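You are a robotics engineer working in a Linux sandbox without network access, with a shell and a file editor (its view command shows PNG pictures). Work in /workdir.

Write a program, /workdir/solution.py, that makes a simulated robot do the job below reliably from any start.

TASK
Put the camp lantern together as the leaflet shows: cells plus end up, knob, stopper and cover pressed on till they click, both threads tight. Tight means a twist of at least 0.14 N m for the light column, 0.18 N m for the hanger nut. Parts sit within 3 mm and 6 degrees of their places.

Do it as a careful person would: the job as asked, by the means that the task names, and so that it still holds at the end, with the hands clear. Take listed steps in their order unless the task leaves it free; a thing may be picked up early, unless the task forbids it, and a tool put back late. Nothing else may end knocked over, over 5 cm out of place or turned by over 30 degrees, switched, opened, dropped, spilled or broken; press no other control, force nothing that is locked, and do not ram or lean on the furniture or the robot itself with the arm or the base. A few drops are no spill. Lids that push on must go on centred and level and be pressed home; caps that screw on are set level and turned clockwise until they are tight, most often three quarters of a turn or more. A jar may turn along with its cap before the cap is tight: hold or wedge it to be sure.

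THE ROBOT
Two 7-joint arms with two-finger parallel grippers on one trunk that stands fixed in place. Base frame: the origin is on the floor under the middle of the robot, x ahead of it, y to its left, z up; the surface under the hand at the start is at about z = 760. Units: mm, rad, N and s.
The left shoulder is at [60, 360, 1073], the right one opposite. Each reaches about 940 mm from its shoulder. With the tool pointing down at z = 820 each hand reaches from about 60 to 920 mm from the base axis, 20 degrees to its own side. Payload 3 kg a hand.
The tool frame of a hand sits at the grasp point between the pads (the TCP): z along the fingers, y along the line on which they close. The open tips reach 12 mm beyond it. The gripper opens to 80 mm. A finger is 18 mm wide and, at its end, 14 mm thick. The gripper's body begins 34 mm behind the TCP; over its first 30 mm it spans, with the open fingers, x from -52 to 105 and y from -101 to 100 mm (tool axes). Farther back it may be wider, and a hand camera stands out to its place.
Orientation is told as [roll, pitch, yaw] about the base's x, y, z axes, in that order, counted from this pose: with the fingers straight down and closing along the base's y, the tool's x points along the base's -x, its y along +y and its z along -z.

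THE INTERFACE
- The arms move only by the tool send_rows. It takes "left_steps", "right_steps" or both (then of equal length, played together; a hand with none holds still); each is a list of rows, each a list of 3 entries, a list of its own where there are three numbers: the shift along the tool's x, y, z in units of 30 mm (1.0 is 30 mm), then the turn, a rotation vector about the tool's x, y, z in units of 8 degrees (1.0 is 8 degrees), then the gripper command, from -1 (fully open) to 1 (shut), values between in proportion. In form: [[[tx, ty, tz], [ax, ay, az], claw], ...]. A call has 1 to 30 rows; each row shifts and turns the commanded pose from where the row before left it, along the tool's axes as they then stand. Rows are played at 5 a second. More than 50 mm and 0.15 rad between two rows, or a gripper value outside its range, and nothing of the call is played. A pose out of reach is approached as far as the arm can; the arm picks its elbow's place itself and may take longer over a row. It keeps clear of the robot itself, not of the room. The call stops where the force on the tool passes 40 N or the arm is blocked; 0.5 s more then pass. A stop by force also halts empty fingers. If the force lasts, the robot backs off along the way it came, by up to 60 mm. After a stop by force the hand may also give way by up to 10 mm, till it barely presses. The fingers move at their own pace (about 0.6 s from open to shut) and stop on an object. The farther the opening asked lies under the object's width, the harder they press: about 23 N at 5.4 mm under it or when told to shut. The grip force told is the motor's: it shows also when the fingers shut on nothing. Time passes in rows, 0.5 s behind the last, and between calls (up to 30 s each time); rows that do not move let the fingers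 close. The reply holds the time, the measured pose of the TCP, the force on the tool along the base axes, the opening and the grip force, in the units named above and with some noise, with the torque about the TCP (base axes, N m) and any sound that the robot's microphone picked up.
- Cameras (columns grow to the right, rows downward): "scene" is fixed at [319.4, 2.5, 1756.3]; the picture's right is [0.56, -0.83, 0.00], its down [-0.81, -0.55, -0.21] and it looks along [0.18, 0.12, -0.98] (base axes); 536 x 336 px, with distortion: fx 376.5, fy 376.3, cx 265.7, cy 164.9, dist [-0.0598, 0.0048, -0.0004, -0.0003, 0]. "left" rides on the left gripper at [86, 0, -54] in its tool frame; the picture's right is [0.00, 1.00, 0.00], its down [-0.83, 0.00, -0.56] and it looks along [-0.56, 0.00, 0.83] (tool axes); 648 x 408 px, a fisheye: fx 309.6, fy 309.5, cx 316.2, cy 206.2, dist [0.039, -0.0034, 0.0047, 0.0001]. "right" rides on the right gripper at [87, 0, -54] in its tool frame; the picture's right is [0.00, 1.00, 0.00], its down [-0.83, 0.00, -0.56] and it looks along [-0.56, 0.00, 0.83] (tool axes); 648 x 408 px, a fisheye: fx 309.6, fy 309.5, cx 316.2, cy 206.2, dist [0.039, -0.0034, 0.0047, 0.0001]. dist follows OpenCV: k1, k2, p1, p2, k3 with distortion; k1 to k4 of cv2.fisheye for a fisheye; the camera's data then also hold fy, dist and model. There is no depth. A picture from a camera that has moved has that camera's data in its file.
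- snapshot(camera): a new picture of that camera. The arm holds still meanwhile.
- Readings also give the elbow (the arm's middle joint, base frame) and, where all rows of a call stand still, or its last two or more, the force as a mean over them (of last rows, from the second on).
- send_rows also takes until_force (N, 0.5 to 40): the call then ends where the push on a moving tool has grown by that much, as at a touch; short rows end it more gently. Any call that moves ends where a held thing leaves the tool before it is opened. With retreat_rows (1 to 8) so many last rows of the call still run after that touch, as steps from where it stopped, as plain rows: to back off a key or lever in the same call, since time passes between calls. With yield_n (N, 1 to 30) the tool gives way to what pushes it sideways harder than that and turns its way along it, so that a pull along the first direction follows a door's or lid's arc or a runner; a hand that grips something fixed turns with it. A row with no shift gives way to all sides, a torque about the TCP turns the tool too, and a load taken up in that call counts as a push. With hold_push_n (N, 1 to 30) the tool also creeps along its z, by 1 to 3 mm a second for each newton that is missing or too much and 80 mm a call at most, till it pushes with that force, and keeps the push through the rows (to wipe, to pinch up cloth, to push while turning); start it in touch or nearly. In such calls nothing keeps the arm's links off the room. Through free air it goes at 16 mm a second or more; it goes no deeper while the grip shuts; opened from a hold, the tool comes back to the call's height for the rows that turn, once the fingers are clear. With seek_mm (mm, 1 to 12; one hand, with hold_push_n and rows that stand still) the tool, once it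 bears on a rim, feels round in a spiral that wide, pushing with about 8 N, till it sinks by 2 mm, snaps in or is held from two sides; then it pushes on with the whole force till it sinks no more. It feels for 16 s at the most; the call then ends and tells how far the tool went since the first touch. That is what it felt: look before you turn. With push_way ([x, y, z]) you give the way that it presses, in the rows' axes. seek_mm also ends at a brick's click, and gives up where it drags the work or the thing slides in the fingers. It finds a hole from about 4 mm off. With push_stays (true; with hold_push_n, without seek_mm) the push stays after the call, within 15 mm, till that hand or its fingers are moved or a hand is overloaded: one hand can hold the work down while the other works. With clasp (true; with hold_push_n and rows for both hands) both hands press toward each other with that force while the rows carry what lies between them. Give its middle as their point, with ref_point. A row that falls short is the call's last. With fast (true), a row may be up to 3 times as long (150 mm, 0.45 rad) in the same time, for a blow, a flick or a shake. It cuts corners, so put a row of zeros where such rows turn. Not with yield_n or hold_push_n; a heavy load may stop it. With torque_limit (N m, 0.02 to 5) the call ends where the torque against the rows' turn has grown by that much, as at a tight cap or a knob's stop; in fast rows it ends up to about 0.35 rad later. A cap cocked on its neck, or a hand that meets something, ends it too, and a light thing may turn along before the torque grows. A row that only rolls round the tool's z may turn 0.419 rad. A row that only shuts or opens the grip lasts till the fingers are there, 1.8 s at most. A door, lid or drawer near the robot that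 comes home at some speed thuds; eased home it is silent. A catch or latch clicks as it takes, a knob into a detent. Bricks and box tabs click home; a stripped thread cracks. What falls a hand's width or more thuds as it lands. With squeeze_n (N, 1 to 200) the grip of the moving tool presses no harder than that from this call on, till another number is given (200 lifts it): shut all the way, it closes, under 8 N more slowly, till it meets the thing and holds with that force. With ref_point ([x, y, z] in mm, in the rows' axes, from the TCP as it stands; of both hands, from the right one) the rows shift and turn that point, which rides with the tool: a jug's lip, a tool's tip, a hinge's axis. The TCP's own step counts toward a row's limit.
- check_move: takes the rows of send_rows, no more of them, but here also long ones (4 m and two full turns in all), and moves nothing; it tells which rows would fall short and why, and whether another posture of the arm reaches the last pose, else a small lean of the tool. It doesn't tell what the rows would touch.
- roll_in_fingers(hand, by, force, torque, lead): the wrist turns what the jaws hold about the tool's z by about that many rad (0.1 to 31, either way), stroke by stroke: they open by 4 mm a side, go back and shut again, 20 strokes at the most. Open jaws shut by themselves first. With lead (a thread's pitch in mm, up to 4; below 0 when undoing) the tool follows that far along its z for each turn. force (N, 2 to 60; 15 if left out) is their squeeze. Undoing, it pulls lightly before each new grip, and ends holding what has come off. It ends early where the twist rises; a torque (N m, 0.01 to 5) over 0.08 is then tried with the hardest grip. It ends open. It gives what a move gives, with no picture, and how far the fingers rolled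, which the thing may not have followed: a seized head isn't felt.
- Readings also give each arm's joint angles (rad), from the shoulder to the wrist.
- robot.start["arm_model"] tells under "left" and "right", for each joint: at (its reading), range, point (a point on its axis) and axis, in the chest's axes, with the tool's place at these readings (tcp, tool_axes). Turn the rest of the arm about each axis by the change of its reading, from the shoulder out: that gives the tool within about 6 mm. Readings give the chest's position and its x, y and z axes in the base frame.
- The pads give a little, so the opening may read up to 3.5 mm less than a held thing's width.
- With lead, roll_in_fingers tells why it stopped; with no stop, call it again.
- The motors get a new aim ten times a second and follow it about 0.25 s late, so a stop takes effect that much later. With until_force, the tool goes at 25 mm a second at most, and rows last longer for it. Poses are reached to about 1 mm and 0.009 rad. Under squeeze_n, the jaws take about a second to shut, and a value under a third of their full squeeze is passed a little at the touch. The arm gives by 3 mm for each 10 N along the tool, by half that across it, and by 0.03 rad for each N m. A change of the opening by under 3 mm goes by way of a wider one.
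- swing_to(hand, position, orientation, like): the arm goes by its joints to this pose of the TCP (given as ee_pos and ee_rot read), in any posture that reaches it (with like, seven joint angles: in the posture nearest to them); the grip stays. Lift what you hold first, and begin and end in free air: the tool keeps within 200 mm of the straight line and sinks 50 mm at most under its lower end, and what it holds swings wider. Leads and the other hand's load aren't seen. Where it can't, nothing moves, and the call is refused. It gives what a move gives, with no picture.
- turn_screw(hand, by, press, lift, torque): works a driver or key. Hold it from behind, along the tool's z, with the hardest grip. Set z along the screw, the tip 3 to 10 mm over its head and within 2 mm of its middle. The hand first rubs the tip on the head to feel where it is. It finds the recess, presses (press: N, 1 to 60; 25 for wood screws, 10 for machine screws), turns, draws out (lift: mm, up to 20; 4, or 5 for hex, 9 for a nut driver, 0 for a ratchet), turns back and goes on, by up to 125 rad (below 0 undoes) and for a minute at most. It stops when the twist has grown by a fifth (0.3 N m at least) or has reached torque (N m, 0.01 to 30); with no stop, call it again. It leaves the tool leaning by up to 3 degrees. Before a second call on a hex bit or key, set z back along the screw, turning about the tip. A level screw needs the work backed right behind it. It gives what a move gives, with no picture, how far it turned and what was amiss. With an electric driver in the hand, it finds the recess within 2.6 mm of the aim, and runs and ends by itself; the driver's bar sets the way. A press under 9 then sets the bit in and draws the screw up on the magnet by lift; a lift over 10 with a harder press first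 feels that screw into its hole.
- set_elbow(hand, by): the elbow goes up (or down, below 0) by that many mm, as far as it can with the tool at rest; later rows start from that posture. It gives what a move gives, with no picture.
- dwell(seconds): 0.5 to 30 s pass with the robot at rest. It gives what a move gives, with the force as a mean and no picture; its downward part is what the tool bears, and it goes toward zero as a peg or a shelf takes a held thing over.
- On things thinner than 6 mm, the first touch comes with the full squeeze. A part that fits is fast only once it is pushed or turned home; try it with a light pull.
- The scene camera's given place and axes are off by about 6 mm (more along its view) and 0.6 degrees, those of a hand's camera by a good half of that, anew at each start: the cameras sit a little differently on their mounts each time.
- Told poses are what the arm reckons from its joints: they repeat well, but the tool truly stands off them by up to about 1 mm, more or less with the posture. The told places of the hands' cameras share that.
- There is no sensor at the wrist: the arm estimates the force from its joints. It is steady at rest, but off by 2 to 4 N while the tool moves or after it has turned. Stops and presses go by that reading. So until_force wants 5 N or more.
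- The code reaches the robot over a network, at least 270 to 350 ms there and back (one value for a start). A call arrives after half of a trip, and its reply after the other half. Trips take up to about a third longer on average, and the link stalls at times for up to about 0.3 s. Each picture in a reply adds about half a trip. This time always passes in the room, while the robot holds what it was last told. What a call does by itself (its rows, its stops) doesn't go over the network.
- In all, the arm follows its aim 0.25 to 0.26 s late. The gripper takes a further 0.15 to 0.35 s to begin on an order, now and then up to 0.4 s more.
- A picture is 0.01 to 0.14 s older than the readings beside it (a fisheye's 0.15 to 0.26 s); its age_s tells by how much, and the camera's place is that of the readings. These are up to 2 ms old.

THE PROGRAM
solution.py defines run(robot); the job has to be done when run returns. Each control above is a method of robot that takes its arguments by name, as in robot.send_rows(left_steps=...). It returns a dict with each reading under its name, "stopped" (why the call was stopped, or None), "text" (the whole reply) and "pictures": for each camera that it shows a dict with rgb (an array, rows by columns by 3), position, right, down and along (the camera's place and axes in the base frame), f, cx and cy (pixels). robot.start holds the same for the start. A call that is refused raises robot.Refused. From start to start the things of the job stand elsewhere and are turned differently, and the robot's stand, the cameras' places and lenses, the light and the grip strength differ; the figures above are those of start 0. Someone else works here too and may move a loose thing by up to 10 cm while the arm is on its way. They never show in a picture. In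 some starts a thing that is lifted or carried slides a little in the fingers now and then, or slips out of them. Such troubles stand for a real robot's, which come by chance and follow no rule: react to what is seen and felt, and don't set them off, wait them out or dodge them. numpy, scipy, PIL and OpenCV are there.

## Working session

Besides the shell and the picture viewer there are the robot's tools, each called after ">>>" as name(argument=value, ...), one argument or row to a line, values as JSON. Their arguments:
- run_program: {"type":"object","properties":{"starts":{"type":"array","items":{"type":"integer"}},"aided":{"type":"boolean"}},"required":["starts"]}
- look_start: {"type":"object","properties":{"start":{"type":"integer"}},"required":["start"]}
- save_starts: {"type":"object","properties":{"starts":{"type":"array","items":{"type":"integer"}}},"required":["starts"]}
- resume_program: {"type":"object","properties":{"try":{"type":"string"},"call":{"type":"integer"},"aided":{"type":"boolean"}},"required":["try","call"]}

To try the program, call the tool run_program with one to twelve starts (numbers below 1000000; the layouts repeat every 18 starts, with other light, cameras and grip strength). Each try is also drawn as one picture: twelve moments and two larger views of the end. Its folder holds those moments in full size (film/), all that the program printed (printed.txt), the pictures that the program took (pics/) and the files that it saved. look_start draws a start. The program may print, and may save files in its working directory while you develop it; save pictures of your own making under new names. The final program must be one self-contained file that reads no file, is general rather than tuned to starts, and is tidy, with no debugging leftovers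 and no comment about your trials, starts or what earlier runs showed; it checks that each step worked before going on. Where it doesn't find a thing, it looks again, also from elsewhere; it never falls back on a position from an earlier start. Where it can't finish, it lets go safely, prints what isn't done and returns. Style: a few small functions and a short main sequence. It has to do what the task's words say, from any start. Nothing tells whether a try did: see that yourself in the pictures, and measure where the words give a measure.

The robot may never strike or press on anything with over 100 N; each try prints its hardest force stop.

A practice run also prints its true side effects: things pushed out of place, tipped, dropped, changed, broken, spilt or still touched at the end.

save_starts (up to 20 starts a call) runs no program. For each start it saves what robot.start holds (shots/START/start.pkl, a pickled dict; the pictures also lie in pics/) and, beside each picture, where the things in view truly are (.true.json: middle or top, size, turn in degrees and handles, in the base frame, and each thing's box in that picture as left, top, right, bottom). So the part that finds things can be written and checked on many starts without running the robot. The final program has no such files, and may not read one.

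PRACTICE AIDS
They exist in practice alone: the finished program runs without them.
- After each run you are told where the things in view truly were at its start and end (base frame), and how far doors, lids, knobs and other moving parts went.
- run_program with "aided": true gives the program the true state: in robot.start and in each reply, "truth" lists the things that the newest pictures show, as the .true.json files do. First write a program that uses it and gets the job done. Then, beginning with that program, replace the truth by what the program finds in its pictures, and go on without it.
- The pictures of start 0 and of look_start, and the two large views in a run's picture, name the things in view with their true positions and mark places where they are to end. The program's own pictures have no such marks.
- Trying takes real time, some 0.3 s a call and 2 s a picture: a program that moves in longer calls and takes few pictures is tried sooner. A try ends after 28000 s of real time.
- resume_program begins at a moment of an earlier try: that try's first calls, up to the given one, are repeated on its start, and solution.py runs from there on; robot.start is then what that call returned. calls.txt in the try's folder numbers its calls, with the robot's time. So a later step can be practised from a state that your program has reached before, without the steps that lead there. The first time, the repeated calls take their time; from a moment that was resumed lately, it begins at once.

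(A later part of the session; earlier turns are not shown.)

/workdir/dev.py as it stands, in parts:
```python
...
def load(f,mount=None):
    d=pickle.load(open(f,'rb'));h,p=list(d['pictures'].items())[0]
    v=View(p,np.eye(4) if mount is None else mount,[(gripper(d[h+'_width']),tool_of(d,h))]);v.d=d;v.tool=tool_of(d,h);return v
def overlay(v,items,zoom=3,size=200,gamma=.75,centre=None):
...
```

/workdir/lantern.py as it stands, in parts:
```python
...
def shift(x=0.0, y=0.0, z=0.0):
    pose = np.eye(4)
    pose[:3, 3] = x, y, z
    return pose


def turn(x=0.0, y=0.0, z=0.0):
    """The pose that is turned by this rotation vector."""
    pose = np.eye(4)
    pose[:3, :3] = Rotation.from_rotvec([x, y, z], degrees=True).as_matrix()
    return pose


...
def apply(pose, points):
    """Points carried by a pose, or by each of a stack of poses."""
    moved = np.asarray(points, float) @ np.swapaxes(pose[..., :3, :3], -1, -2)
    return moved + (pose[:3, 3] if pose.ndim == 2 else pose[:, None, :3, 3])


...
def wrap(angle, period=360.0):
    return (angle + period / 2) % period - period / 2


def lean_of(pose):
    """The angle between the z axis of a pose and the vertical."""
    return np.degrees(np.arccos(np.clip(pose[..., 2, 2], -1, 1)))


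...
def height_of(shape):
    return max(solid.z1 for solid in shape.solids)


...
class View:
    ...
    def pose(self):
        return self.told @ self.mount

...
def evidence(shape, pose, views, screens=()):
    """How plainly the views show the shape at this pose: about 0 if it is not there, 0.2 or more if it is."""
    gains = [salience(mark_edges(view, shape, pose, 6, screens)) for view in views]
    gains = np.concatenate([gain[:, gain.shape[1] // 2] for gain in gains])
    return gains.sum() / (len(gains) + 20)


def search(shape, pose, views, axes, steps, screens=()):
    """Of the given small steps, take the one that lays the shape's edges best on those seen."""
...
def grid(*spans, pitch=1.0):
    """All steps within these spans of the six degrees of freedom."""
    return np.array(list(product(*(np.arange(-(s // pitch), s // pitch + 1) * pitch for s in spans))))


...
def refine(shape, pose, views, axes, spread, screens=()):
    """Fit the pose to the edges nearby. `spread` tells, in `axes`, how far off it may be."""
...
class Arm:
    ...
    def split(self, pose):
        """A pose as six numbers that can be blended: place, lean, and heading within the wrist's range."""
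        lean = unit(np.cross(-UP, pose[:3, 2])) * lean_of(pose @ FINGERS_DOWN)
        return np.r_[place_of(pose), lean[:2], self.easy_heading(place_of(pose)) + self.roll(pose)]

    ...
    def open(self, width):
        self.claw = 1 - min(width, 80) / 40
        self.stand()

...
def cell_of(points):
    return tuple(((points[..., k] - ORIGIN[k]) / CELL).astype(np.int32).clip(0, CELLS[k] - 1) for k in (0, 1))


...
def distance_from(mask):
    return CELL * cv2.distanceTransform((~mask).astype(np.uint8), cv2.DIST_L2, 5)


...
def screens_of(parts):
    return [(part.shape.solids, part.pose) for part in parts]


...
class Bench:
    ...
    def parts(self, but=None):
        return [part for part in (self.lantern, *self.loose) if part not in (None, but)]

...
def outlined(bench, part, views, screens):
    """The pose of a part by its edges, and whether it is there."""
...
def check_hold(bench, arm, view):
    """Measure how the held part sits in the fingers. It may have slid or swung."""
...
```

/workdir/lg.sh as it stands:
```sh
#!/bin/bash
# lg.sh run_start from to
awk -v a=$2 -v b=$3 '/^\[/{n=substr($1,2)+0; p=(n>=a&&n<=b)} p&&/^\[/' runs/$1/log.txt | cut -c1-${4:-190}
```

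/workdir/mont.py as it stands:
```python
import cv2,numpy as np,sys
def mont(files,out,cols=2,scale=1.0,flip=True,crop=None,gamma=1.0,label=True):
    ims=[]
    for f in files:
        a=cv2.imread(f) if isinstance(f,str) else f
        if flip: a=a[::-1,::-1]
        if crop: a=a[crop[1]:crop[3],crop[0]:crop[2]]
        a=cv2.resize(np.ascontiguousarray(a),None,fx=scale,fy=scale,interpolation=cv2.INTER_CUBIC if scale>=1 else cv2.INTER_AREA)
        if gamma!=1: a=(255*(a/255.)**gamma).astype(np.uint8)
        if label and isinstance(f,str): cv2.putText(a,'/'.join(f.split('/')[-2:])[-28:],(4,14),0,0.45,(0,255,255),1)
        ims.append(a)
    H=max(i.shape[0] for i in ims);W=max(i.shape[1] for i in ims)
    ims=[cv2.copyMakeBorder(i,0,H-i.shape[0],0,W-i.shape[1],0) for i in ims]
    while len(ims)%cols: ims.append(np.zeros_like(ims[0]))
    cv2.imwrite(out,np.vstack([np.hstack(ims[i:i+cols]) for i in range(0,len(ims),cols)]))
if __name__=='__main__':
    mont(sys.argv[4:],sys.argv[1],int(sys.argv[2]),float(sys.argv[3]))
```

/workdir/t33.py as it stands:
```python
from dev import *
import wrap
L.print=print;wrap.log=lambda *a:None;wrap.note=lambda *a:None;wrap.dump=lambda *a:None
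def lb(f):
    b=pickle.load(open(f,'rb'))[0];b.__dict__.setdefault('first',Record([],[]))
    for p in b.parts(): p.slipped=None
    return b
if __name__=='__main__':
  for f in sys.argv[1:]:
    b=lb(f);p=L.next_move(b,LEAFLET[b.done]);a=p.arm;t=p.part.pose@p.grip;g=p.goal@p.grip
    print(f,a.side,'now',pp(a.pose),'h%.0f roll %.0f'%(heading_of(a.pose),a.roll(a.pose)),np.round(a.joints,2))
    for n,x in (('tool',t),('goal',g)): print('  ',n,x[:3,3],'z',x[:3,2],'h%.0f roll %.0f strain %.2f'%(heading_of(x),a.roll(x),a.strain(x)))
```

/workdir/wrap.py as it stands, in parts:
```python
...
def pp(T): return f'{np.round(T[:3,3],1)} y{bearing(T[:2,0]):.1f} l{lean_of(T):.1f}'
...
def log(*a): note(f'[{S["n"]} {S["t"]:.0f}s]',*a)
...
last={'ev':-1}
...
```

```bash
cd /workdir && cat dev.py | head -30; cat > t43.py <<'E'
"""offline: check_hold on all dumps against the truth"""
from t33 import *
import glob,re,collections
def cases(pat):
  for f in sorted(glob.glob(pat+'/log.txt')):
    for l in open(f):
        m=re.match(r'\[(\d+) .*hold (\w+) tip moved \[(.*?)\] turn \[(.*?)\] sup (\S+) w (\S+) \| err \[(.*?)\] yaw \S+ tilt (\d+)',l)
        if m: yield f[:-8],int(m[1]),m[2],*(np.fromstring(m[k],sep=' ') for k in (3,4,7)),int(m[8])
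def mid(p,T): return apply(T,[0,0,17 if p.name=='nut' else height_of(p.shape)/2])
if __name__=='__main__':
  names=sys.argv[2].split(',');bad=collections.Counter();tot=collections.Counter()
  for d,n,name,mv,tn,er,tilt in cases(sys.argv[1]):
    if name not in names and names!=['all']: continue
    try: b,a,v=pickle.load(open(f'{d}/d{n:04d}_hold_{name}.pkl','rb'))
    except Exception as e: continue
    old=a.held.copy();old[:3,:3]=turn(*tn)[:3,:3]@old[:3,:3];old[:3,3]+=mv
    true=mid(a.part,a.pose@old)-er;x=a.held.copy()
    e0=mid(a.part,a.pose@x)-true;t0=lean_of(a.pose@x)
    if tilt>100 and name=='nut': continue
    L.check_hold(b,a,v);T=a.pose@a.held;e=mid(a.part,T)-true;t=lean_of(T);tot[name]+=1
    dt=lambda t:min(abs(t-tilt),abs(180-t-tilt))
    if np.abs(e).max()>3.3 or dt(t)>2.6:
        bad[name]+=1;print(d[5:],n,name,'before',e0,'%.0f'%t0,'after',e,'%.0f'%t,'true tilt',tilt,'sup %.2f'%wrap.last['fit'].support,'(logged',er,')',flush=True)
  print({k:(bad[k],tot[k]) for k in tot})
E
export OMP_NUM_THREADS=1 OPENBLAS_NUM_THREADS=1; time (python3 t43.py 'runs/05[25]_*' all > o1.txt 2>&1 & python3 t43.py 'runs/056_*' all > o2.txt 2>&1; wait); cat o1.txt o2.txt | sort -k3,3 -s | cut -c1-170
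```

```text
import pickle,sys
from lantern import *
import lantern as L
from mont import mont
np.set_printoptions(suppress=True,precision=2,linewidth=200)
def tool_of(d,h):
    T=shift(*d[h+'_ee_pos']);T[:3,:3]=Rotation.from_euler('xyz',d[h+'_ee_rot']).as_matrix()@FINGERS_DOWN[:3,:3];return T
def load(f,mount=None):
    d=pickle.load(open(f,'rb'));h,p=list(d['pictures'].items())[0]
    v=View(p,np.eye(4) if mount is None else mount,[(gripper(d[h+'_width']),tool_of(d,h))]);v.d=d;v.tool=tool_of(d,h);return v
def overlay(v,items,zoom=3,size=200,gamma=.75,centre=None):
    ms=[mark_edges(v,s,T,2) for s,T in items]
    c=np.vstack([m.pixels for m in ms]) if centre is None else np.array([centre])
    c=(c.min(0)+c.max(0))/2 if len(c) else v.centre
    o=c-size/2
    im=cv2.warpAffine(v.rgb,np.array([[zoom,0,-o[0]*zoom],[0,zoom,-o[1]*zoom]],float),(int(size*zoom),int(size*zoom)),flags=cv2.INTER_CUBIC)
    im=np.ascontiguousarray((255*(im.clip(0,255)/255)**gamma).astype(np.uint8)[...,::-1])
    for m in ms:
        if not len(m.points): continue
        off,w=nearest_edges(m,2)
        for p,a,b in zip(m.pixels,off,w):
            cv2.circle(im,tuple(np.rint((p-o)*zoom).astype(int)),1,(0,255,0) if abs(a)<.7 and b>.4 else (0,0,255),-1)
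    return im
def pp(T): return f'{np.round(T[:3,3],1)} yaw {bearing(T[:2,0]):.1f} lean {lean_of(T):.1f}'
def tune(name,shape,pose,views,dims):
    """dims: list of (label, fn(shape,delta)->shape); prints best delta"""
    out=[]
    for lab,fn in dims:
        ds=np.arange(-3,3.01,.25);sc=[]
        for d in ds:
{'knob': (2, 24), 'stopper': (21, 42), 'cell': (6, 99), 'cover': (0, 20), 'column': (0, 21), 'globe': (0, 21), 'rod': (0, 88), 'roof': (0, 16), 'nut': (1, 16)}
{'knob': (6, 48), 'column': (0, 46), 'stopper': (13, 48), 'cell': (4, 190), 'cover': (0, 42), 'globe': (0, 43), 'rod': (10, 181), 'roof': (0, 35), 'nut': (3, 33)}
055_start93 293 cell before [ 0.3 -0.1 -0.4] 0 after [-5.7 -0.7 -2.9] 9 true tilt 1 sup 0.58 (logged [-5.7 -0.7 -2.9] )
055_start99 297 cell before [-0.1  0.5 14.4] 0 after [-0.1  1.1  7.9] 1 true tilt 0 sup 0.63 (logged [-0.1  1.1  7.9] )
055_start99 366 cell before [ 0.9  0.4 -3.6] 90 after [-5.   0.1 -3.5] 90 true tilt 54 sup 0.36 (logged [-5.   0.1 -3.5] )
055_start99 404 cell before [ 0.7 -1.3 -1.2] 0 after [ 0.8 -0.8 -1. ] 0 true tilt 4 sup 0.79 (logged [ 0.8 -0.8 -1. ] )
056_start100 191 cell before [ 1.1  0.9 13.5] 0 after [1.3 1.4 8.2] 1 true tilt 1 sup 0.58 (logged [1.3 1.4 8.2] )
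056_start100 221 cell before [ 1.2  1.5 -1.3] 0 after [1.9 4.6 0. ] 5 true tilt 2 sup 0.61 (logged [ 1.9  4.6 -0. ] )
056_start100 230 cell before [2.3 5.1 0.2] 0 after [2.2 4.9 0.6] 1 true tilt 7 sup 0.50 (logged [2.2 4.9 0.6] )
056_start111 333 cell before [-0.7 -0.2 -1.2] 0 after [ 1.1 -0.1 -1.1] 3 true tilt 0 sup 0.90 (logged [ 1.1 -0.1 -1.1] )
056_start113 195 cell before [-0.1 -0.3 14.6] 0 after [-0.6 -0.   8.4] 1 true tilt 0 sup 0.54 (logged [-0.6 -0.   8.4] )
056_start123 358 cell before [-0.6  0.5 -0.3] 90 after [ 3.1  0.8 -4.9] 92 true tilt 89 sup 0.35 (logged [ 3.1  0.8 -4.9] )
052_start58 65 knob before [ 0.  -0.4  0.1] 0 after [ 0.8 -0.2  0.2] 3 true tilt 0 sup 0.75 (logged [ 0.8 -0.2  0.2] )
052_start58 69 knob before [-0.2 -0.4 -0.8] 0 after [-0.2 -0.3 -0.8] 0 true tilt 3 sup 0.59 (logged [-0.2 -0.3 -0.8] )
052_start74 98 knob before [ 0.7 -1.7 -0.7] 0 after [ 0.5 -1.9 -0.2] 0 true tilt 3 sup 0.67 (logged [ 0.5 -1.9 -0.2] )
052_start74 102 knob before [ 0.8 -2.4 -0.9] 0 after [ 0.6 -2.4 -0.8] 0 true tilt 3 sup 0.70 (logged [ 0.6 -2.4 -0.8] )
055_start93 71 knob before [ 0.8  0.2 -2.6] 0 after [ 0.6 -0.5 -1.2] 3 true tilt 0 sup 0.86 (logged [ 0.6 -0.5 -1.2] )
055_start93 75 knob before [-0.1 -1.3 -1.3] 0 after [-0.1 -1.2 -1. ] 0 true tilt 3 sup 0.86 (logged [-0.1 -1.3 -1. ] )
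056_start123 126 knob before [ 0.3  0.5 -1.7] 0 after [-0.9  0.3  0.6] 6 true tilt 1 sup 0.39 (logged [-0.9  0.3  0.6] )
056_start123 130 knob before [-1.5 -0.2  1.1] 0 after [-1.4 -0.1  1.4] 0 true tilt 6 sup 0.33 (logged [-1.4 -0.1  1.4] )
052_start66 585 nut before [-0.7  0.3  1.1] 0 after [ 1.  -0.4  4.2] 1 true tilt 0 sup 0.59 (logged [ 1.  -0.4  4.2] )
052_start66 589 nut before [ 0.8 -0.3  4.2] 0 after [ 0.8 -0.2  4. ] 0 true tilt 2 sup 0.57 (logged [ 0.8 -0.2  4. ] )
055_start97 800 nut before [ 2.1 -1.1  3.6] 1 after [ 2.  -1.   3.4] 1 true tilt 1 sup 0.59 (logged [ 2.  -1.1  3.4] )
056_start105 681 nut before [-0.4  1.3  2.1] 0 after [-0.5  1.2  2.1] 0 true tilt 3 sup 0.58 (logged [-0.5  1.2  2.1] )
055_start86 755 rod before [2.3 2.2 0.5] 0 after [2.4 1.9 0.8] 0 true tilt 3 sup 0.74 (logged [2.4 2.  0.7] )
055_start86 761 rod before [2.6 1.9 0.9] 0 after [2.4 2.  0.7] 0 true tilt 7 sup 0.69 (logged [2.4 2.  0.7] )
055_start86 770 rod before [2.1 2.1 0.3] 0 after [ 2.2  2.2 -0.4] 1 true tilt 8 sup 0.74 (logged [ 2.2  2.2 -0.4] )
055_start86 778 rod before [1.6 2.5 0.2] 0 after [1.6 2.5 0.3] 0 true tilt 7 sup 0.77 (logged [1.6 2.5 0.3] )
055_start86 784 rod before [ 2.   1.4 -0. ] 0 after [ 1.8  1.7 -0.1] 0 true tilt 7 sup 0.62 (logged [ 1.8  1.7 -0.1] )
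055_start86 793 rod before [ 1.5  2.  -0.8] 0 after [ 1.7  1.8 -0.5] 0 true tilt 6 sup 0.75 (logged [ 1.7  1.8 -0.5] )
055_start86 800 rod before [ 2.1  2.1 -0.2] 0 after [ 2.1  2.2 -0.1] 0 true tilt 7 sup 0.78 (logged [ 2.   2.2 -0.1] )
055_start89 707 rod before [-1.8  0.2  1.2] 0 after [-2.6 -5.3 -0. ] 3 true tilt 2 sup 0.36 (logged [-2.6 -5.3 -0. ] )
055_start89 716 rod before [-1.4 -5.   0.1] 0 after [-0.8 -5.1 -0.2] 1 true tilt 2 sup 0.59 (logged [-0.8 -5.1 -0.2] )
055_start89 722 rod before [-1.  -5.4 -0.5] 0 after [-0.3 -1.1  0.9] 6 true tilt 2 sup 0.80 (logged [-0.2 -1.1  0.9] )
052_start57 95 stopper before [-0.3  0.5 -1.2] 0 after [-0.2 -0.5 -1.3] 5 true tilt 0 sup 0.40 (logged [-0.2 -0.5 -1.3] )
052_start57 99 stopper before [ 0.2 -0.6 -1.4] 0 after [ 0.3 -0.6 -1.1] 0 true tilt 5 sup 0.45 (logged [ 0.3 -0.6 -1.1] )
052_start59 140 stopper before [ 0.8  0.4 -0.8] 0 after [ 1.4  0.8 -0.8] 4 true tilt 0 sup 0.44 (logged [ 1.4  0.7 -0.8] )
052_start59 144 stopper before [ 1.3  0.8 -1. ] 0 after [ 1.2  0.7 -1. ] 0 true tilt 4 sup 0.43 (logged [ 1.2  0.7 -1. ] )
052_start62 167 stopper before [ 0.2  0.7 -0. ] 0 after [0.  1.9 0.8] 5 true tilt 0 sup 0.55 (logged [-0.   1.9  0.8] )
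052_start63 119 stopper before [-1.5  1.1  0.2] 0 after [-1.2  1.5  0.9] 3 true tilt 0 sup 0.46 (logged [-1.2  1.5  0.9] )
052_start63 123 stopper before [-0.6  2.   0.5] 0 after [-1.2  1.   1.5] 7 true tilt 3 sup 0.51 (logged [-1.2  1.   1.5] )
055_start78 115 stopper before [ 1.5  0.9 -0.4] 0 after [ 2.5  0.6 -0.6] 4 true tilt 0 sup 0.47 (logged [ 2.4  0.6 -0.6] )
055_start78 119 stopper before [ 2.1  0.5 -0.8] 0 after [ 2.   0.4 -0.3] 0 true tilt 4 sup 0.45 (logged [ 2.   0.4 -0.3] )
055_start90 164 stopper before [ 0.6 -0.6  2.6] 0 after [ 0.7 -0.6  1.8] 0 true tilt 3 sup 0.55 (logged [ 0.7 -0.6  1.9] )
055_start93 101 stopper before [ 0.2 -0.4 -0.9] 0 after [ 0.5 -2.7 -1.9] 4 true tilt 0 sup 0.50 (logged [ 0.5 -2.7 -1.9] )
055_start93 105 stopper before [ 0.7 -2.4 -1.9] 0 after [ 0.8 -2.4 -1.8] 0 true tilt 4 sup 0.46 (logged [ 0.8 -2.4 -1.8] )
055_start99 157 stopper before [0.6 0.6 0.3] 0 after [ 0.7  0.5 -0.1] 0 true tilt 3 sup 0.39 (logged [ 0.7  0.5 -0.1] )
056_start103 95 stopper before [ 0.1  0.5 -0.9] 0 after [ 1.   0.2 -0.5] 6 true tilt 0 sup 0.40 (logged [ 1.   0.2 -0.5] )
056_start103 99 stopper before [ 0.4 -0.5 -0.9] 0 after [ 0.5 -0.4 -0.2] 0 true tilt 6 sup 0.47 (logged [ 0.5 -0.4 -0.2] )
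056_start103 121 stopper before [ 0.2 -0.4 -0.4] 1 after [ 0.3 -0.3 -1.3] 0 true tilt 6 sup 0.43 (logged [ 0.3 -0.3 -1.3] )
056_start104 111 stopper before [-0.2  0.7 -0.5] 0 after [0.6 0.2 1.8] 4 true tilt 0 sup 0.54 (logged [0.7 0.2 1.8] )
056_start104 115 stopper before [0.2 0.2 1.5] 0 after [ 3.4 -1.6  2.5] 3 true tilt 4 sup 0.63 (logged [ 3.4 -1.6  2.5] )
056_start104 135 stopper before [-4.5 -1.1  2.8] 0 after [-2.8 -0.6  3.4] 9 true tilt 7 sup 0.48 (logged [-2.8 -0.7  3.4] )
056_start104 188 stopper before [1.5 0.  1.2] 0 after [ 2.1 -0.3  0.4] 4 true tilt 0 sup 0.42 (logged [ 2.1 -0.3  0.4] )
056_start105 122 stopper before [-0.8  0.2  1. ] 0 after [-0.2 -0.2  0.3] 4 true tilt 0 sup 0.45 (logged [-0.2 -0.2  0.3] )
056_start114 111 stopper before [ 0.3  0.2 -0.8] 0 after [ 5.3 -1.2 -2.9] 6 true tilt 1 sup 0.41 (logged [ 5.3 -1.2 -2.9] )
056_start114 133 stopper before [ 4.2 -3.1 -3.7] 0 after [ 2.7 -1.3 -2.1] 9 true tilt 6 sup 0.46 (logged [ 2.7 -1.3 -2.1] )
056_start114 189 stopper before [-0.4  0.1  0.3] 0 after [ 1.  -0.1 -0.6] 6 true tilt 0 sup 0.61 (logged [ 1.  -0.1 -0.6] )
056_start114 203 stopper before [ 1.6  0.1 -1.5] 1 after [ 1.7  0.2 -1.5] 1 true tilt 6 sup 0.41 (logged [ 1.7  0.2 -1.5] )
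056_start114 255 stopper before [ 0.3  0.1 -0.3] 0 after [ 1.  -0.  -0.4] 4 true tilt 1 sup 0.52 (logged [ 1.  -0.  -0.4] )
056_start114 282 stopper before [ 0.7 -0.4 -1.7] 0 after [ 0.7 -0.4 -1.6] 0 true tilt 6 sup 0.49 (logged [ 0.7 -0.4 -1.6] )
056_start114 334 stopper before [ 0.1  0.9 -0.2] 0 after [ 0.9  0.8 -0.5] 4 true tilt 1 sup 0.53 (logged [ 0.9  0.8 -0.5] )
056_start114 338 stopper before [ 0.6  0.6 -0.4] 0 after [ 0.7  0.6 -0.7] 0 true tilt 5 sup 0.48 (logged [ 0.7  0.6 -0.7] )
056_start123 155 stopper before [-0.7  0.1  0.1] 0 after [ 0.7  0.3 -0.1] 8 true tilt 2 sup 0.39 (logged [ 0.7  0.3 -0.1] )
056_start123 159 stopper before [ 1.1  0.2 -1.2] 0 after [ 1.1  0.1 -1.5] 0 true tilt 7 sup 0.42 (logged [ 1.1  0.2 -1.5] )
056_start123 182 stopper before [ 0.5 -0.1 -0.7] 0 after [ 0.5 -0.1 -1. ] 1 true tilt 7 sup 0.44 (logged [ 0.5 -0.1 -1. ] )
056_start123 240 stopper before [-0.2  0.   0. ] 0 after [ 4.   0.8 -2.8] 5 true tilt 0 sup 0.38 (logged [ 4.   0.8 -2.8] )
056_start123 244 stopper before [ 4.1  0.7 -4.1] 0 after [ 4.1  0.8 -4.2] 0 true tilt 5 sup 0.40 (logged [ 4.1  0.8 -4.2] )
real	0m43.463s
user	0m58.232s
sys	0m3.816s
```

```bash
cd /workdir && cat mont.py; cat > t44.py <<'E'
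from t33 import *
import glob
ims=[]
for a_ in sys.argv[1:]:
    b,a,v=pickle.load(open(glob.glob('runs/'+a_+'_hold*')[0],'rb'))
    ims.append(overlay(v,[(a.part.shape,a.pose@a.held)],zoom=3,size=130))
rows=[np.hstack((ims+[np.zeros_like(ims[0])]*3)[k:k+4]) for k in range(0,len(ims),4)]
cv2.imwrite('v/h.png',np.vstack(rows))
E
python3 t44.py 056_start103/d0095 056_start114/d0111 056_start123/d0240 056_start123/d0126 056_start100/d0191 056_start100/d0221 055_start93/d0293 055_start89/d0707
```

```text
import cv2,numpy as np,sys
def mont(files,out,cols=2,scale=1.0,flip=True,crop=None,gamma=1.0,label=True):
    ims=[]
    for f in files:
        a=cv2.imread(f) if isinstance(f,str) else f
        if flip: a=a[::-1,::-1]
        if crop: a=a[crop[1]:crop[3],crop[0]:crop[2]]
        a=cv2.resize(np.ascontiguousarray(a),None,fx=scale,fy=scale,interpolation=cv2.INTER_CUBIC if scale>=1 else cv2.INTER_AREA)
        if gamma!=1: a=(255*(a/255.)**gamma).astype(np.uint8)
        if label and isinstance(f,str): cv2.putText(a,'/'.join(f.split('/')[-2:])[-28:],(4,14),0,0.45,(0,255,255),1)
        ims.append(a)
    H=max(i.shape[0] for i in ims);W=max(i.shape[1] for i in ims)
    ims=[cv2.copyMakeBorder(i,0,H-i.shape[0],0,W-i.shape[1],0) for i in ims]
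    while len(ims)%cols: ims.append(np.zeros_like(ims[0]))
    cv2.imwrite(out,np.vstack([np.hstack(ims[i:i+cols]) for i in range(0,len(ims),cols)]))
if __name__=='__main__':
    mont(sys.argv[4:],sys.argv[1],int(sys.argv[2]),float(sys.argv[3]))
```

View /workdir/v/h.png

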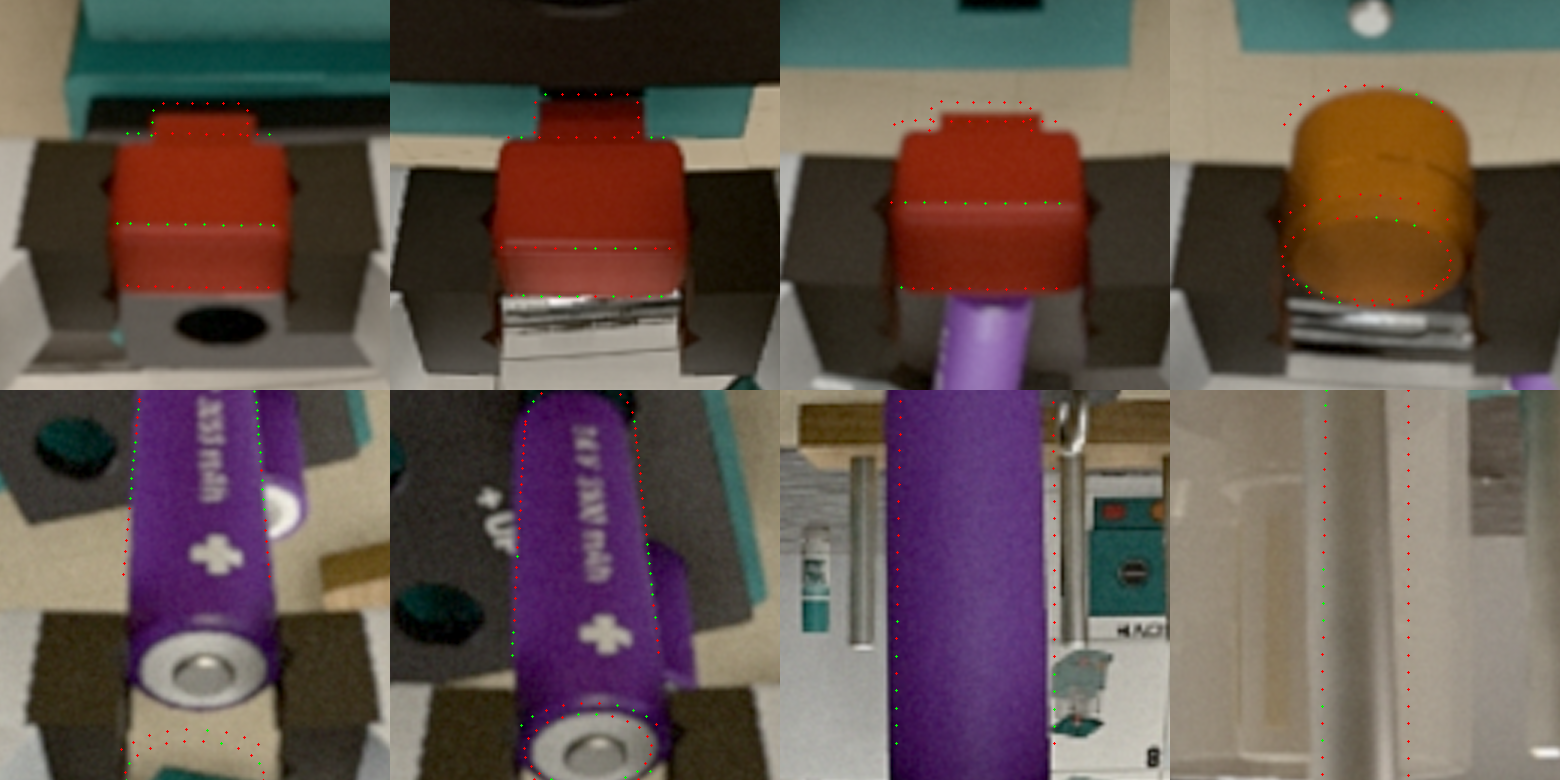

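```bash
cd /workdir && ./lg.sh 056_start105 600 700; grep -n "nut \[" runs/056_start105/log.txt | cut -c1-150; ./lg.sh 056_start123 755 850;  grep -n "  nut \[" runs/056_start123/log.txt | cut -c1-150
```

```text
[601 1070s]   track [579.3  25.5 766.7] y56.0 l0.1 moved [ 0.2 -0.1 -0.1 -0.   0.   0.1] sup 0.66 | err [ 0.5 -0.4  0.7] yaw 56.0 tilt 0
[601 1070s]   inspect roof height -0.2 ev 0.31 sup 0.77 | err [ 1.  -1.4 -0.1] yaw -124.0 tilt 0
[601 1070s] === step 14 nut: nut [ 359.  -164.8  760.2] y169.2 l14.9 left tilt 0 -> [579.   25.6 945.7] y-94.0 l0.1 cost 2.7 (0s)
[608 1088s] Trouble: the nut is not where it was seen.
[638 1144s] stock False 24s cpu
[663 1211s] stock True 35s cpu
[663 1211s] === step 14 nut: nut [ 359.5 -164.2  760.6] y176.0 l12.2 left tilt 0 -> [578.9  26.2 945. ] y-94.0 l0.0 cost 1.8 (0s)
[669 1253s]   measure nut [ 358.7 -163.9  761.9] y176.0 l10.0 moved [ 0.5 -0.3  1.4  0.3 -2.2 -0. ] ev 0.11 | err [0.8 0.4 1.6] yaw -62.0 tilt 0
[672 1260s]   feel 9 free short [-0.1 -0.2  0. ] F [2.2 2.2 1.1]
[677 1269s]   hold nut tip moved [-2.8 -0.1 -0.8] turn [ 0.  -9.3  0. ] sup 0.56 w 26.9 | err [-0.3  1.5  2.2] yaw 28.0 tilt 10
[677 1269s]   track [578.2  27.  766.5] y55.9 l0.0 moved [ 0.3  1.   0.5  0.   0.  -0.2] sup 0.70 | err [-0.6  1.   0.5] yaw 56.0 tilt 0
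[679 1272s]   feel 9 free short [-0.6 -0.8 -0.3] F [-0.4 -0.3  1.2]
[681 1274s]   hold nut tip moved [-0.1 -0.1 -0. ] turn [ 0.1 -0.2  0. ] sup 0.58 w 26.9 | err [-0.5  1.2  2.1] yaw 29.0 tilt 3
[681 1274s]   track [578.2  26.9 766.4] y55.8 l0.0 moved [-0.1 -0.1 -0.1 -0.  -0.  -0. ] sup 0.68 | err [-0.6  0.9  0.4] yaw 56.0 tilt 0
[682 1276s]   lined [-0.1  0.  12.5]
[683 1278s]    HEARD pop
[683 1278s]   feel 5 TOUCH short [0.4 0.8 1.3] F [-0.8 -0.4 -3. ]
[689 1286s]   track [577.9  26.6 765.9] y56.0 l0.0 moved [-0.4  0.1 -0.5 -0.  -0.   0.1] sup 0.71 | err [ 0.2  0.6 -0.1] yaw 56.0 tilt 0
[689 1286s]   inspect nut height 5.6 ev 0.23 sup 0.83 | err [-0.1  0.6  2.4] yaw 29.0 tilt 0
[689 1286s] === screw
[692 1290s]   track [577.8  26.7 766. ] y56.0 l0.0 moved [ 0.1  0.1  0.1  0.   0.  -0. ] sup 0.66 | err [ 0.1  0.8 -0. ] yaw 56.0 tilt 0
[694 1295s]   feel 9 free short [-0.2 -0.8  0.3] F [-1.2  0.5  2.2]
[698 1302s]   lined [-1.1 -0.3 -1.3]
16:       nut [ 359.  -164.8  760.2] y169.2 l14.9 0.30
231:[601 1070s] === step 14 nut: nut [ 359.  -164.8  760.2] y169.2 l14.9 left tilt 0 -> [579.   25.6 945.7] y-94.0 l0.1 cost 2.7 (0s)
237:       nut [ 359.5 -164.2  760.6] y176.0 l12.2 0.20
238:[663 1211s] === step 14 nut: nut [ 359.5 -164.2  760.6] y176.0 l12.2 left tilt 0 -> [578.9  26.2 945. ] y-94.0 l0.0 cost 1.8 (0s)
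239:[669 1253s]   measure nut [ 358.7 -163.9  761.9] y176.0 l10.0 moved [ 0.5 -0.3  1.4  0.3 -2.2 -0. ] ev 0.11 | err [0.8 0.4 1.6] yaw -62.0 tilt 0
[757 1335s]   track [545.7  61.6 766.9] y98.0 l0.1 moved [ 0.1 -0.1  0.1 -0.   0.   0.1] sup 0.70 | err [ 0.6 -0.2  0.9] yaw 98.0 tilt 0
[757 1335s]   inspect roof height 0.1 ev 0.30 sup 0.84 | err [0.6 0.3 0.4] yaw -172.0 tilt 0
[757 1335s] === step 14 nut: nut [ 358.6 -164.4  759.8] y162.5 l12.8 left tilt 0 -> [545.6  61.3 945.9] y98.0 l0.1 cost 2.8 (0s)
[764 1353s] Trouble: the nut is not where it was seen.
[793 1405s] stock True 25s cpu
[793 1405s] === step 14 nut: nut [ 360.1 -163.5  760.3] y176.1 l15.9 left tilt 0 -> [545.4  62.2 945. ] y-171.6 l0.0 cost 2.7 (0s)
[800 1446s]   measure nut [ 357.9 -163.4  757.6] y176.1 l9.7 moved [ 2.9  0.1 -2.  -0.9 -6.3  0. ] ev 0.11 | err [ 0.1  0.5 -2.6] yaw -62.0 tilt 0
[800 1446s] === step 14 nut: nut [ 357.9 -163.4  757.6] y176.1 l9.7 left tilt 0 -> [545.4  62.2 945. ] y98.4 l0.0 cost 2.7 (0s)
[806 1458s]   measure nut [ 355.7 -162.3  760.1] y175.6 l0.0 moved [ 1.8 -1.   2.8  0.9 -9.6 -0.6] ev 0.16 | err [0.7 1.7 0.1] yaw -62.0 tilt 0
[809 1464s]   feel 9 free short [-0.5 -0.1  0.4] F [-0.3  0.5 -0.5]
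[814 1472s]   hold nut tip moved [0.  0.4 0.2] turn [-0.1 -0.4 -0. ] sup 0.65 w 26.6 | err [0.3 1.1 0.3] yaw -139.0 tilt 0
[814 1472s]   track [545.1  62.6 765.2] y98.2 l0.0 moved [ 0.5  0.2 -0.8  0.  -0.  -0.2] sup 0.64 | err [-0.   0.9 -0.8] yaw 98.0 tilt 0
[816 1476s]   feel 9 free short [-0.6 -0.1 -0.4] F [-1.4  0.6  0.5]
[818 1477s]   hold nut tip moved [ 0.1  0.  -0.2] turn [ 0.  -0.2 -0. ] sup 0.59 w 26.6 | err [0.6 0.4 0.1] yaw -139.0 tilt 1
[818 1477s]   track [545.1  62.6 765.2] y98.1 l0.1 moved [-0.  0.  0.  0. -0. -0.] sup 0.62 | err [-0.   0.9 -0.8] yaw 98.0 tilt 0
[822 1484s]   lined [-0.6  0.2 10.7]
[823 1486s]   feel 5 TOUCH short [ 0.2 -0.1  0.1] F [-1.   1.8 -1. ]
[824 1487s]    HEARD pop
[829 1492s]   track [544.9  63.1 766. ] y98.4 l0.1 moved [ 0.5  0.1  0.9  0.  -0.   0.2] sup 0.63 | err [-0.2  1.4  0. ] yaw 98.0 tilt 0
[829 1492s]   inspect nut height 5.2 ev 0.23 sup 0.76 | err [0.  1.8 0.2] yaw -138.0 tilt 0
[829 1492s] === screw
[832 1496s]   track [545.   62.7 766.1] y98.3 l0.1 moved [-0.3 -0.1  0.   0.  -0.  -0. ] sup 0.63 | err [-0.1  1.   0. ] yaw 98.0 tilt 0
[834 1501s]   feel 9 free short [0.5 0.2 0.2] F [-0.8 -1.4  0.3]
[838 1508s]   lined [-0.4 -0.1 -1.5]
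16:       nut [331.1 387.  792.3] y179.6 l89.7 0.30
36:       nut [ 360.2 -162.4  760.6] y-172.1 l13.8 0.25
92:       nut [ 358.6 -164.4  759.8] y162.5 l12.8 0.38
316:       nut [ 360.1 -163.5  760.3] y176.1 l15.9 0.25
```

```bash
cd /workdir && cat t41.py; cat > t45.py <<'E'
from t33 import *
import glob
ims=[]
for a_ in sys.argv[1:]:
    b,p,vs=pickle.load(open(glob.glob('runs/'+a_+'_measure*')[0],'rb'));sc=screens_of(b.parts(but=p))
    spot=shift(355.6,-163,760)
    q=refine(p.shape,search(p.shape,spot,vs,spot,grid(4,4,0,0,0,0),sc),vs,spot,[3,3,.25,.02,.02,3],sc).pose
    r,there=L.outlined(b,p,vs,sc)
    print(a_,pp(p.pose),'aside',distance_from(b.mat)[cell_of(p.middle)]);
    for n,T in (('flat',q),('fit',r)): print('   ',n,pp(T),'%.2f'%evidence(p.shape,T,vs,sc),['%.2f'%evidence(p.shape,T,[v],sc) for v in vs],there)
    ims+=[overlay(v,[(p.shape,q)],zoom=4,size=90,gamma=.6) for v in vs]
rows=[np.hstack((ims+[np.zeros_like(ims[0])]*3)[k:k+4]) for k in range(0,len(ims),4)]
cv2.imwrite('v/h.png',np.vstack(rows))
E
ls runs/056_start105/*measure_nut* runs/056_start123/*measure_nut*; python3 t45.py 056_start105/d0608 056_start105/d0669 056_start123/d0764 056_start123/d0800
```

```text
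from t33 import *
import glob
rows=[]
for f in sys.argv[1:]:
    b,p,vs=pickle.load(open(glob.glob(f'runs/{f}_measure*')[0],'rb'));sc=screens_of(b.parts(but=p))
    pose,ok=L.outlined(b,p,vs,sc);print(f,ok,pp(pose),[round(evidence(p.shape,pose,[v],sc),2) for v in vs])
    rows.append(np.hstack([overlay(v,[(p.shape,pose)],zoom=1.6,size=200) for v in (vs*3)[:3]]))
cv2.imwrite('v/a.png',np.vstack(rows))
runs/056_start105/d0608_measure_nut.pkl
runs/056_start105/d0669_measure_nut.pkl
runs/056_start123/d0063_measure_nut.pkl
runs/056_start123/d0764_measure_nut.pkl
runs/056_start123/d0800_measure_nut.pkl
runs/056_start123/d0806_measure_nut.pkl
056_start105/d0608 [ 359.  -164.8  760.2] yaw 169.2 lean 14.9 aside 13.5
    flat [ 354.4 -163.8  760.1] yaw 0.0 lean 0.0 0.13 ['0.14', '0.09'] False
    fit [ 356.4 -162.8  760. ] yaw 3.9 lean 0.0 0.11 ['0.12', '0.07'] False
056_start105/d0669 [ 359.5 -164.2  760.6] yaw 176.0 lean 12.2 aside 13.5
    flat [ 354.5 -164.1  760. ] yaw -0.0 lean 0.0 0.13 ['0.15', '0.08'] True
    fit [ 358.7 -163.9  761.9] yaw 174.1 lean 10.0 0.14 ['0.15', '0.11'] True
056_start123/d0764 [ 358.6 -164.4  759.8] yaw 162.5 lean 12.8 aside 13.5
    flat [ 356.1 -162.3  760.1] yaw 0.0 lean 0.0 0.14 ['0.11', '0.14'] False
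    fit [ 357.7 -163.   760. ] yaw 164.9 lean 0.0 0.13 ['0.13', '0.11'] False
056_start123/d0800 [ 360.1 -163.5  760.3] yaw 176.1 lean 15.9 aside 13.5
    flat [ 355.5 -162.5  760. ] yaw -0.0 lean 0.0 0.11 ['0.14', '0.06'] True
    fit [ 357.9 -163.4  757.6] yaw -178.7 lean 9.7 0.14 ['0.13', '0.11'] True
```

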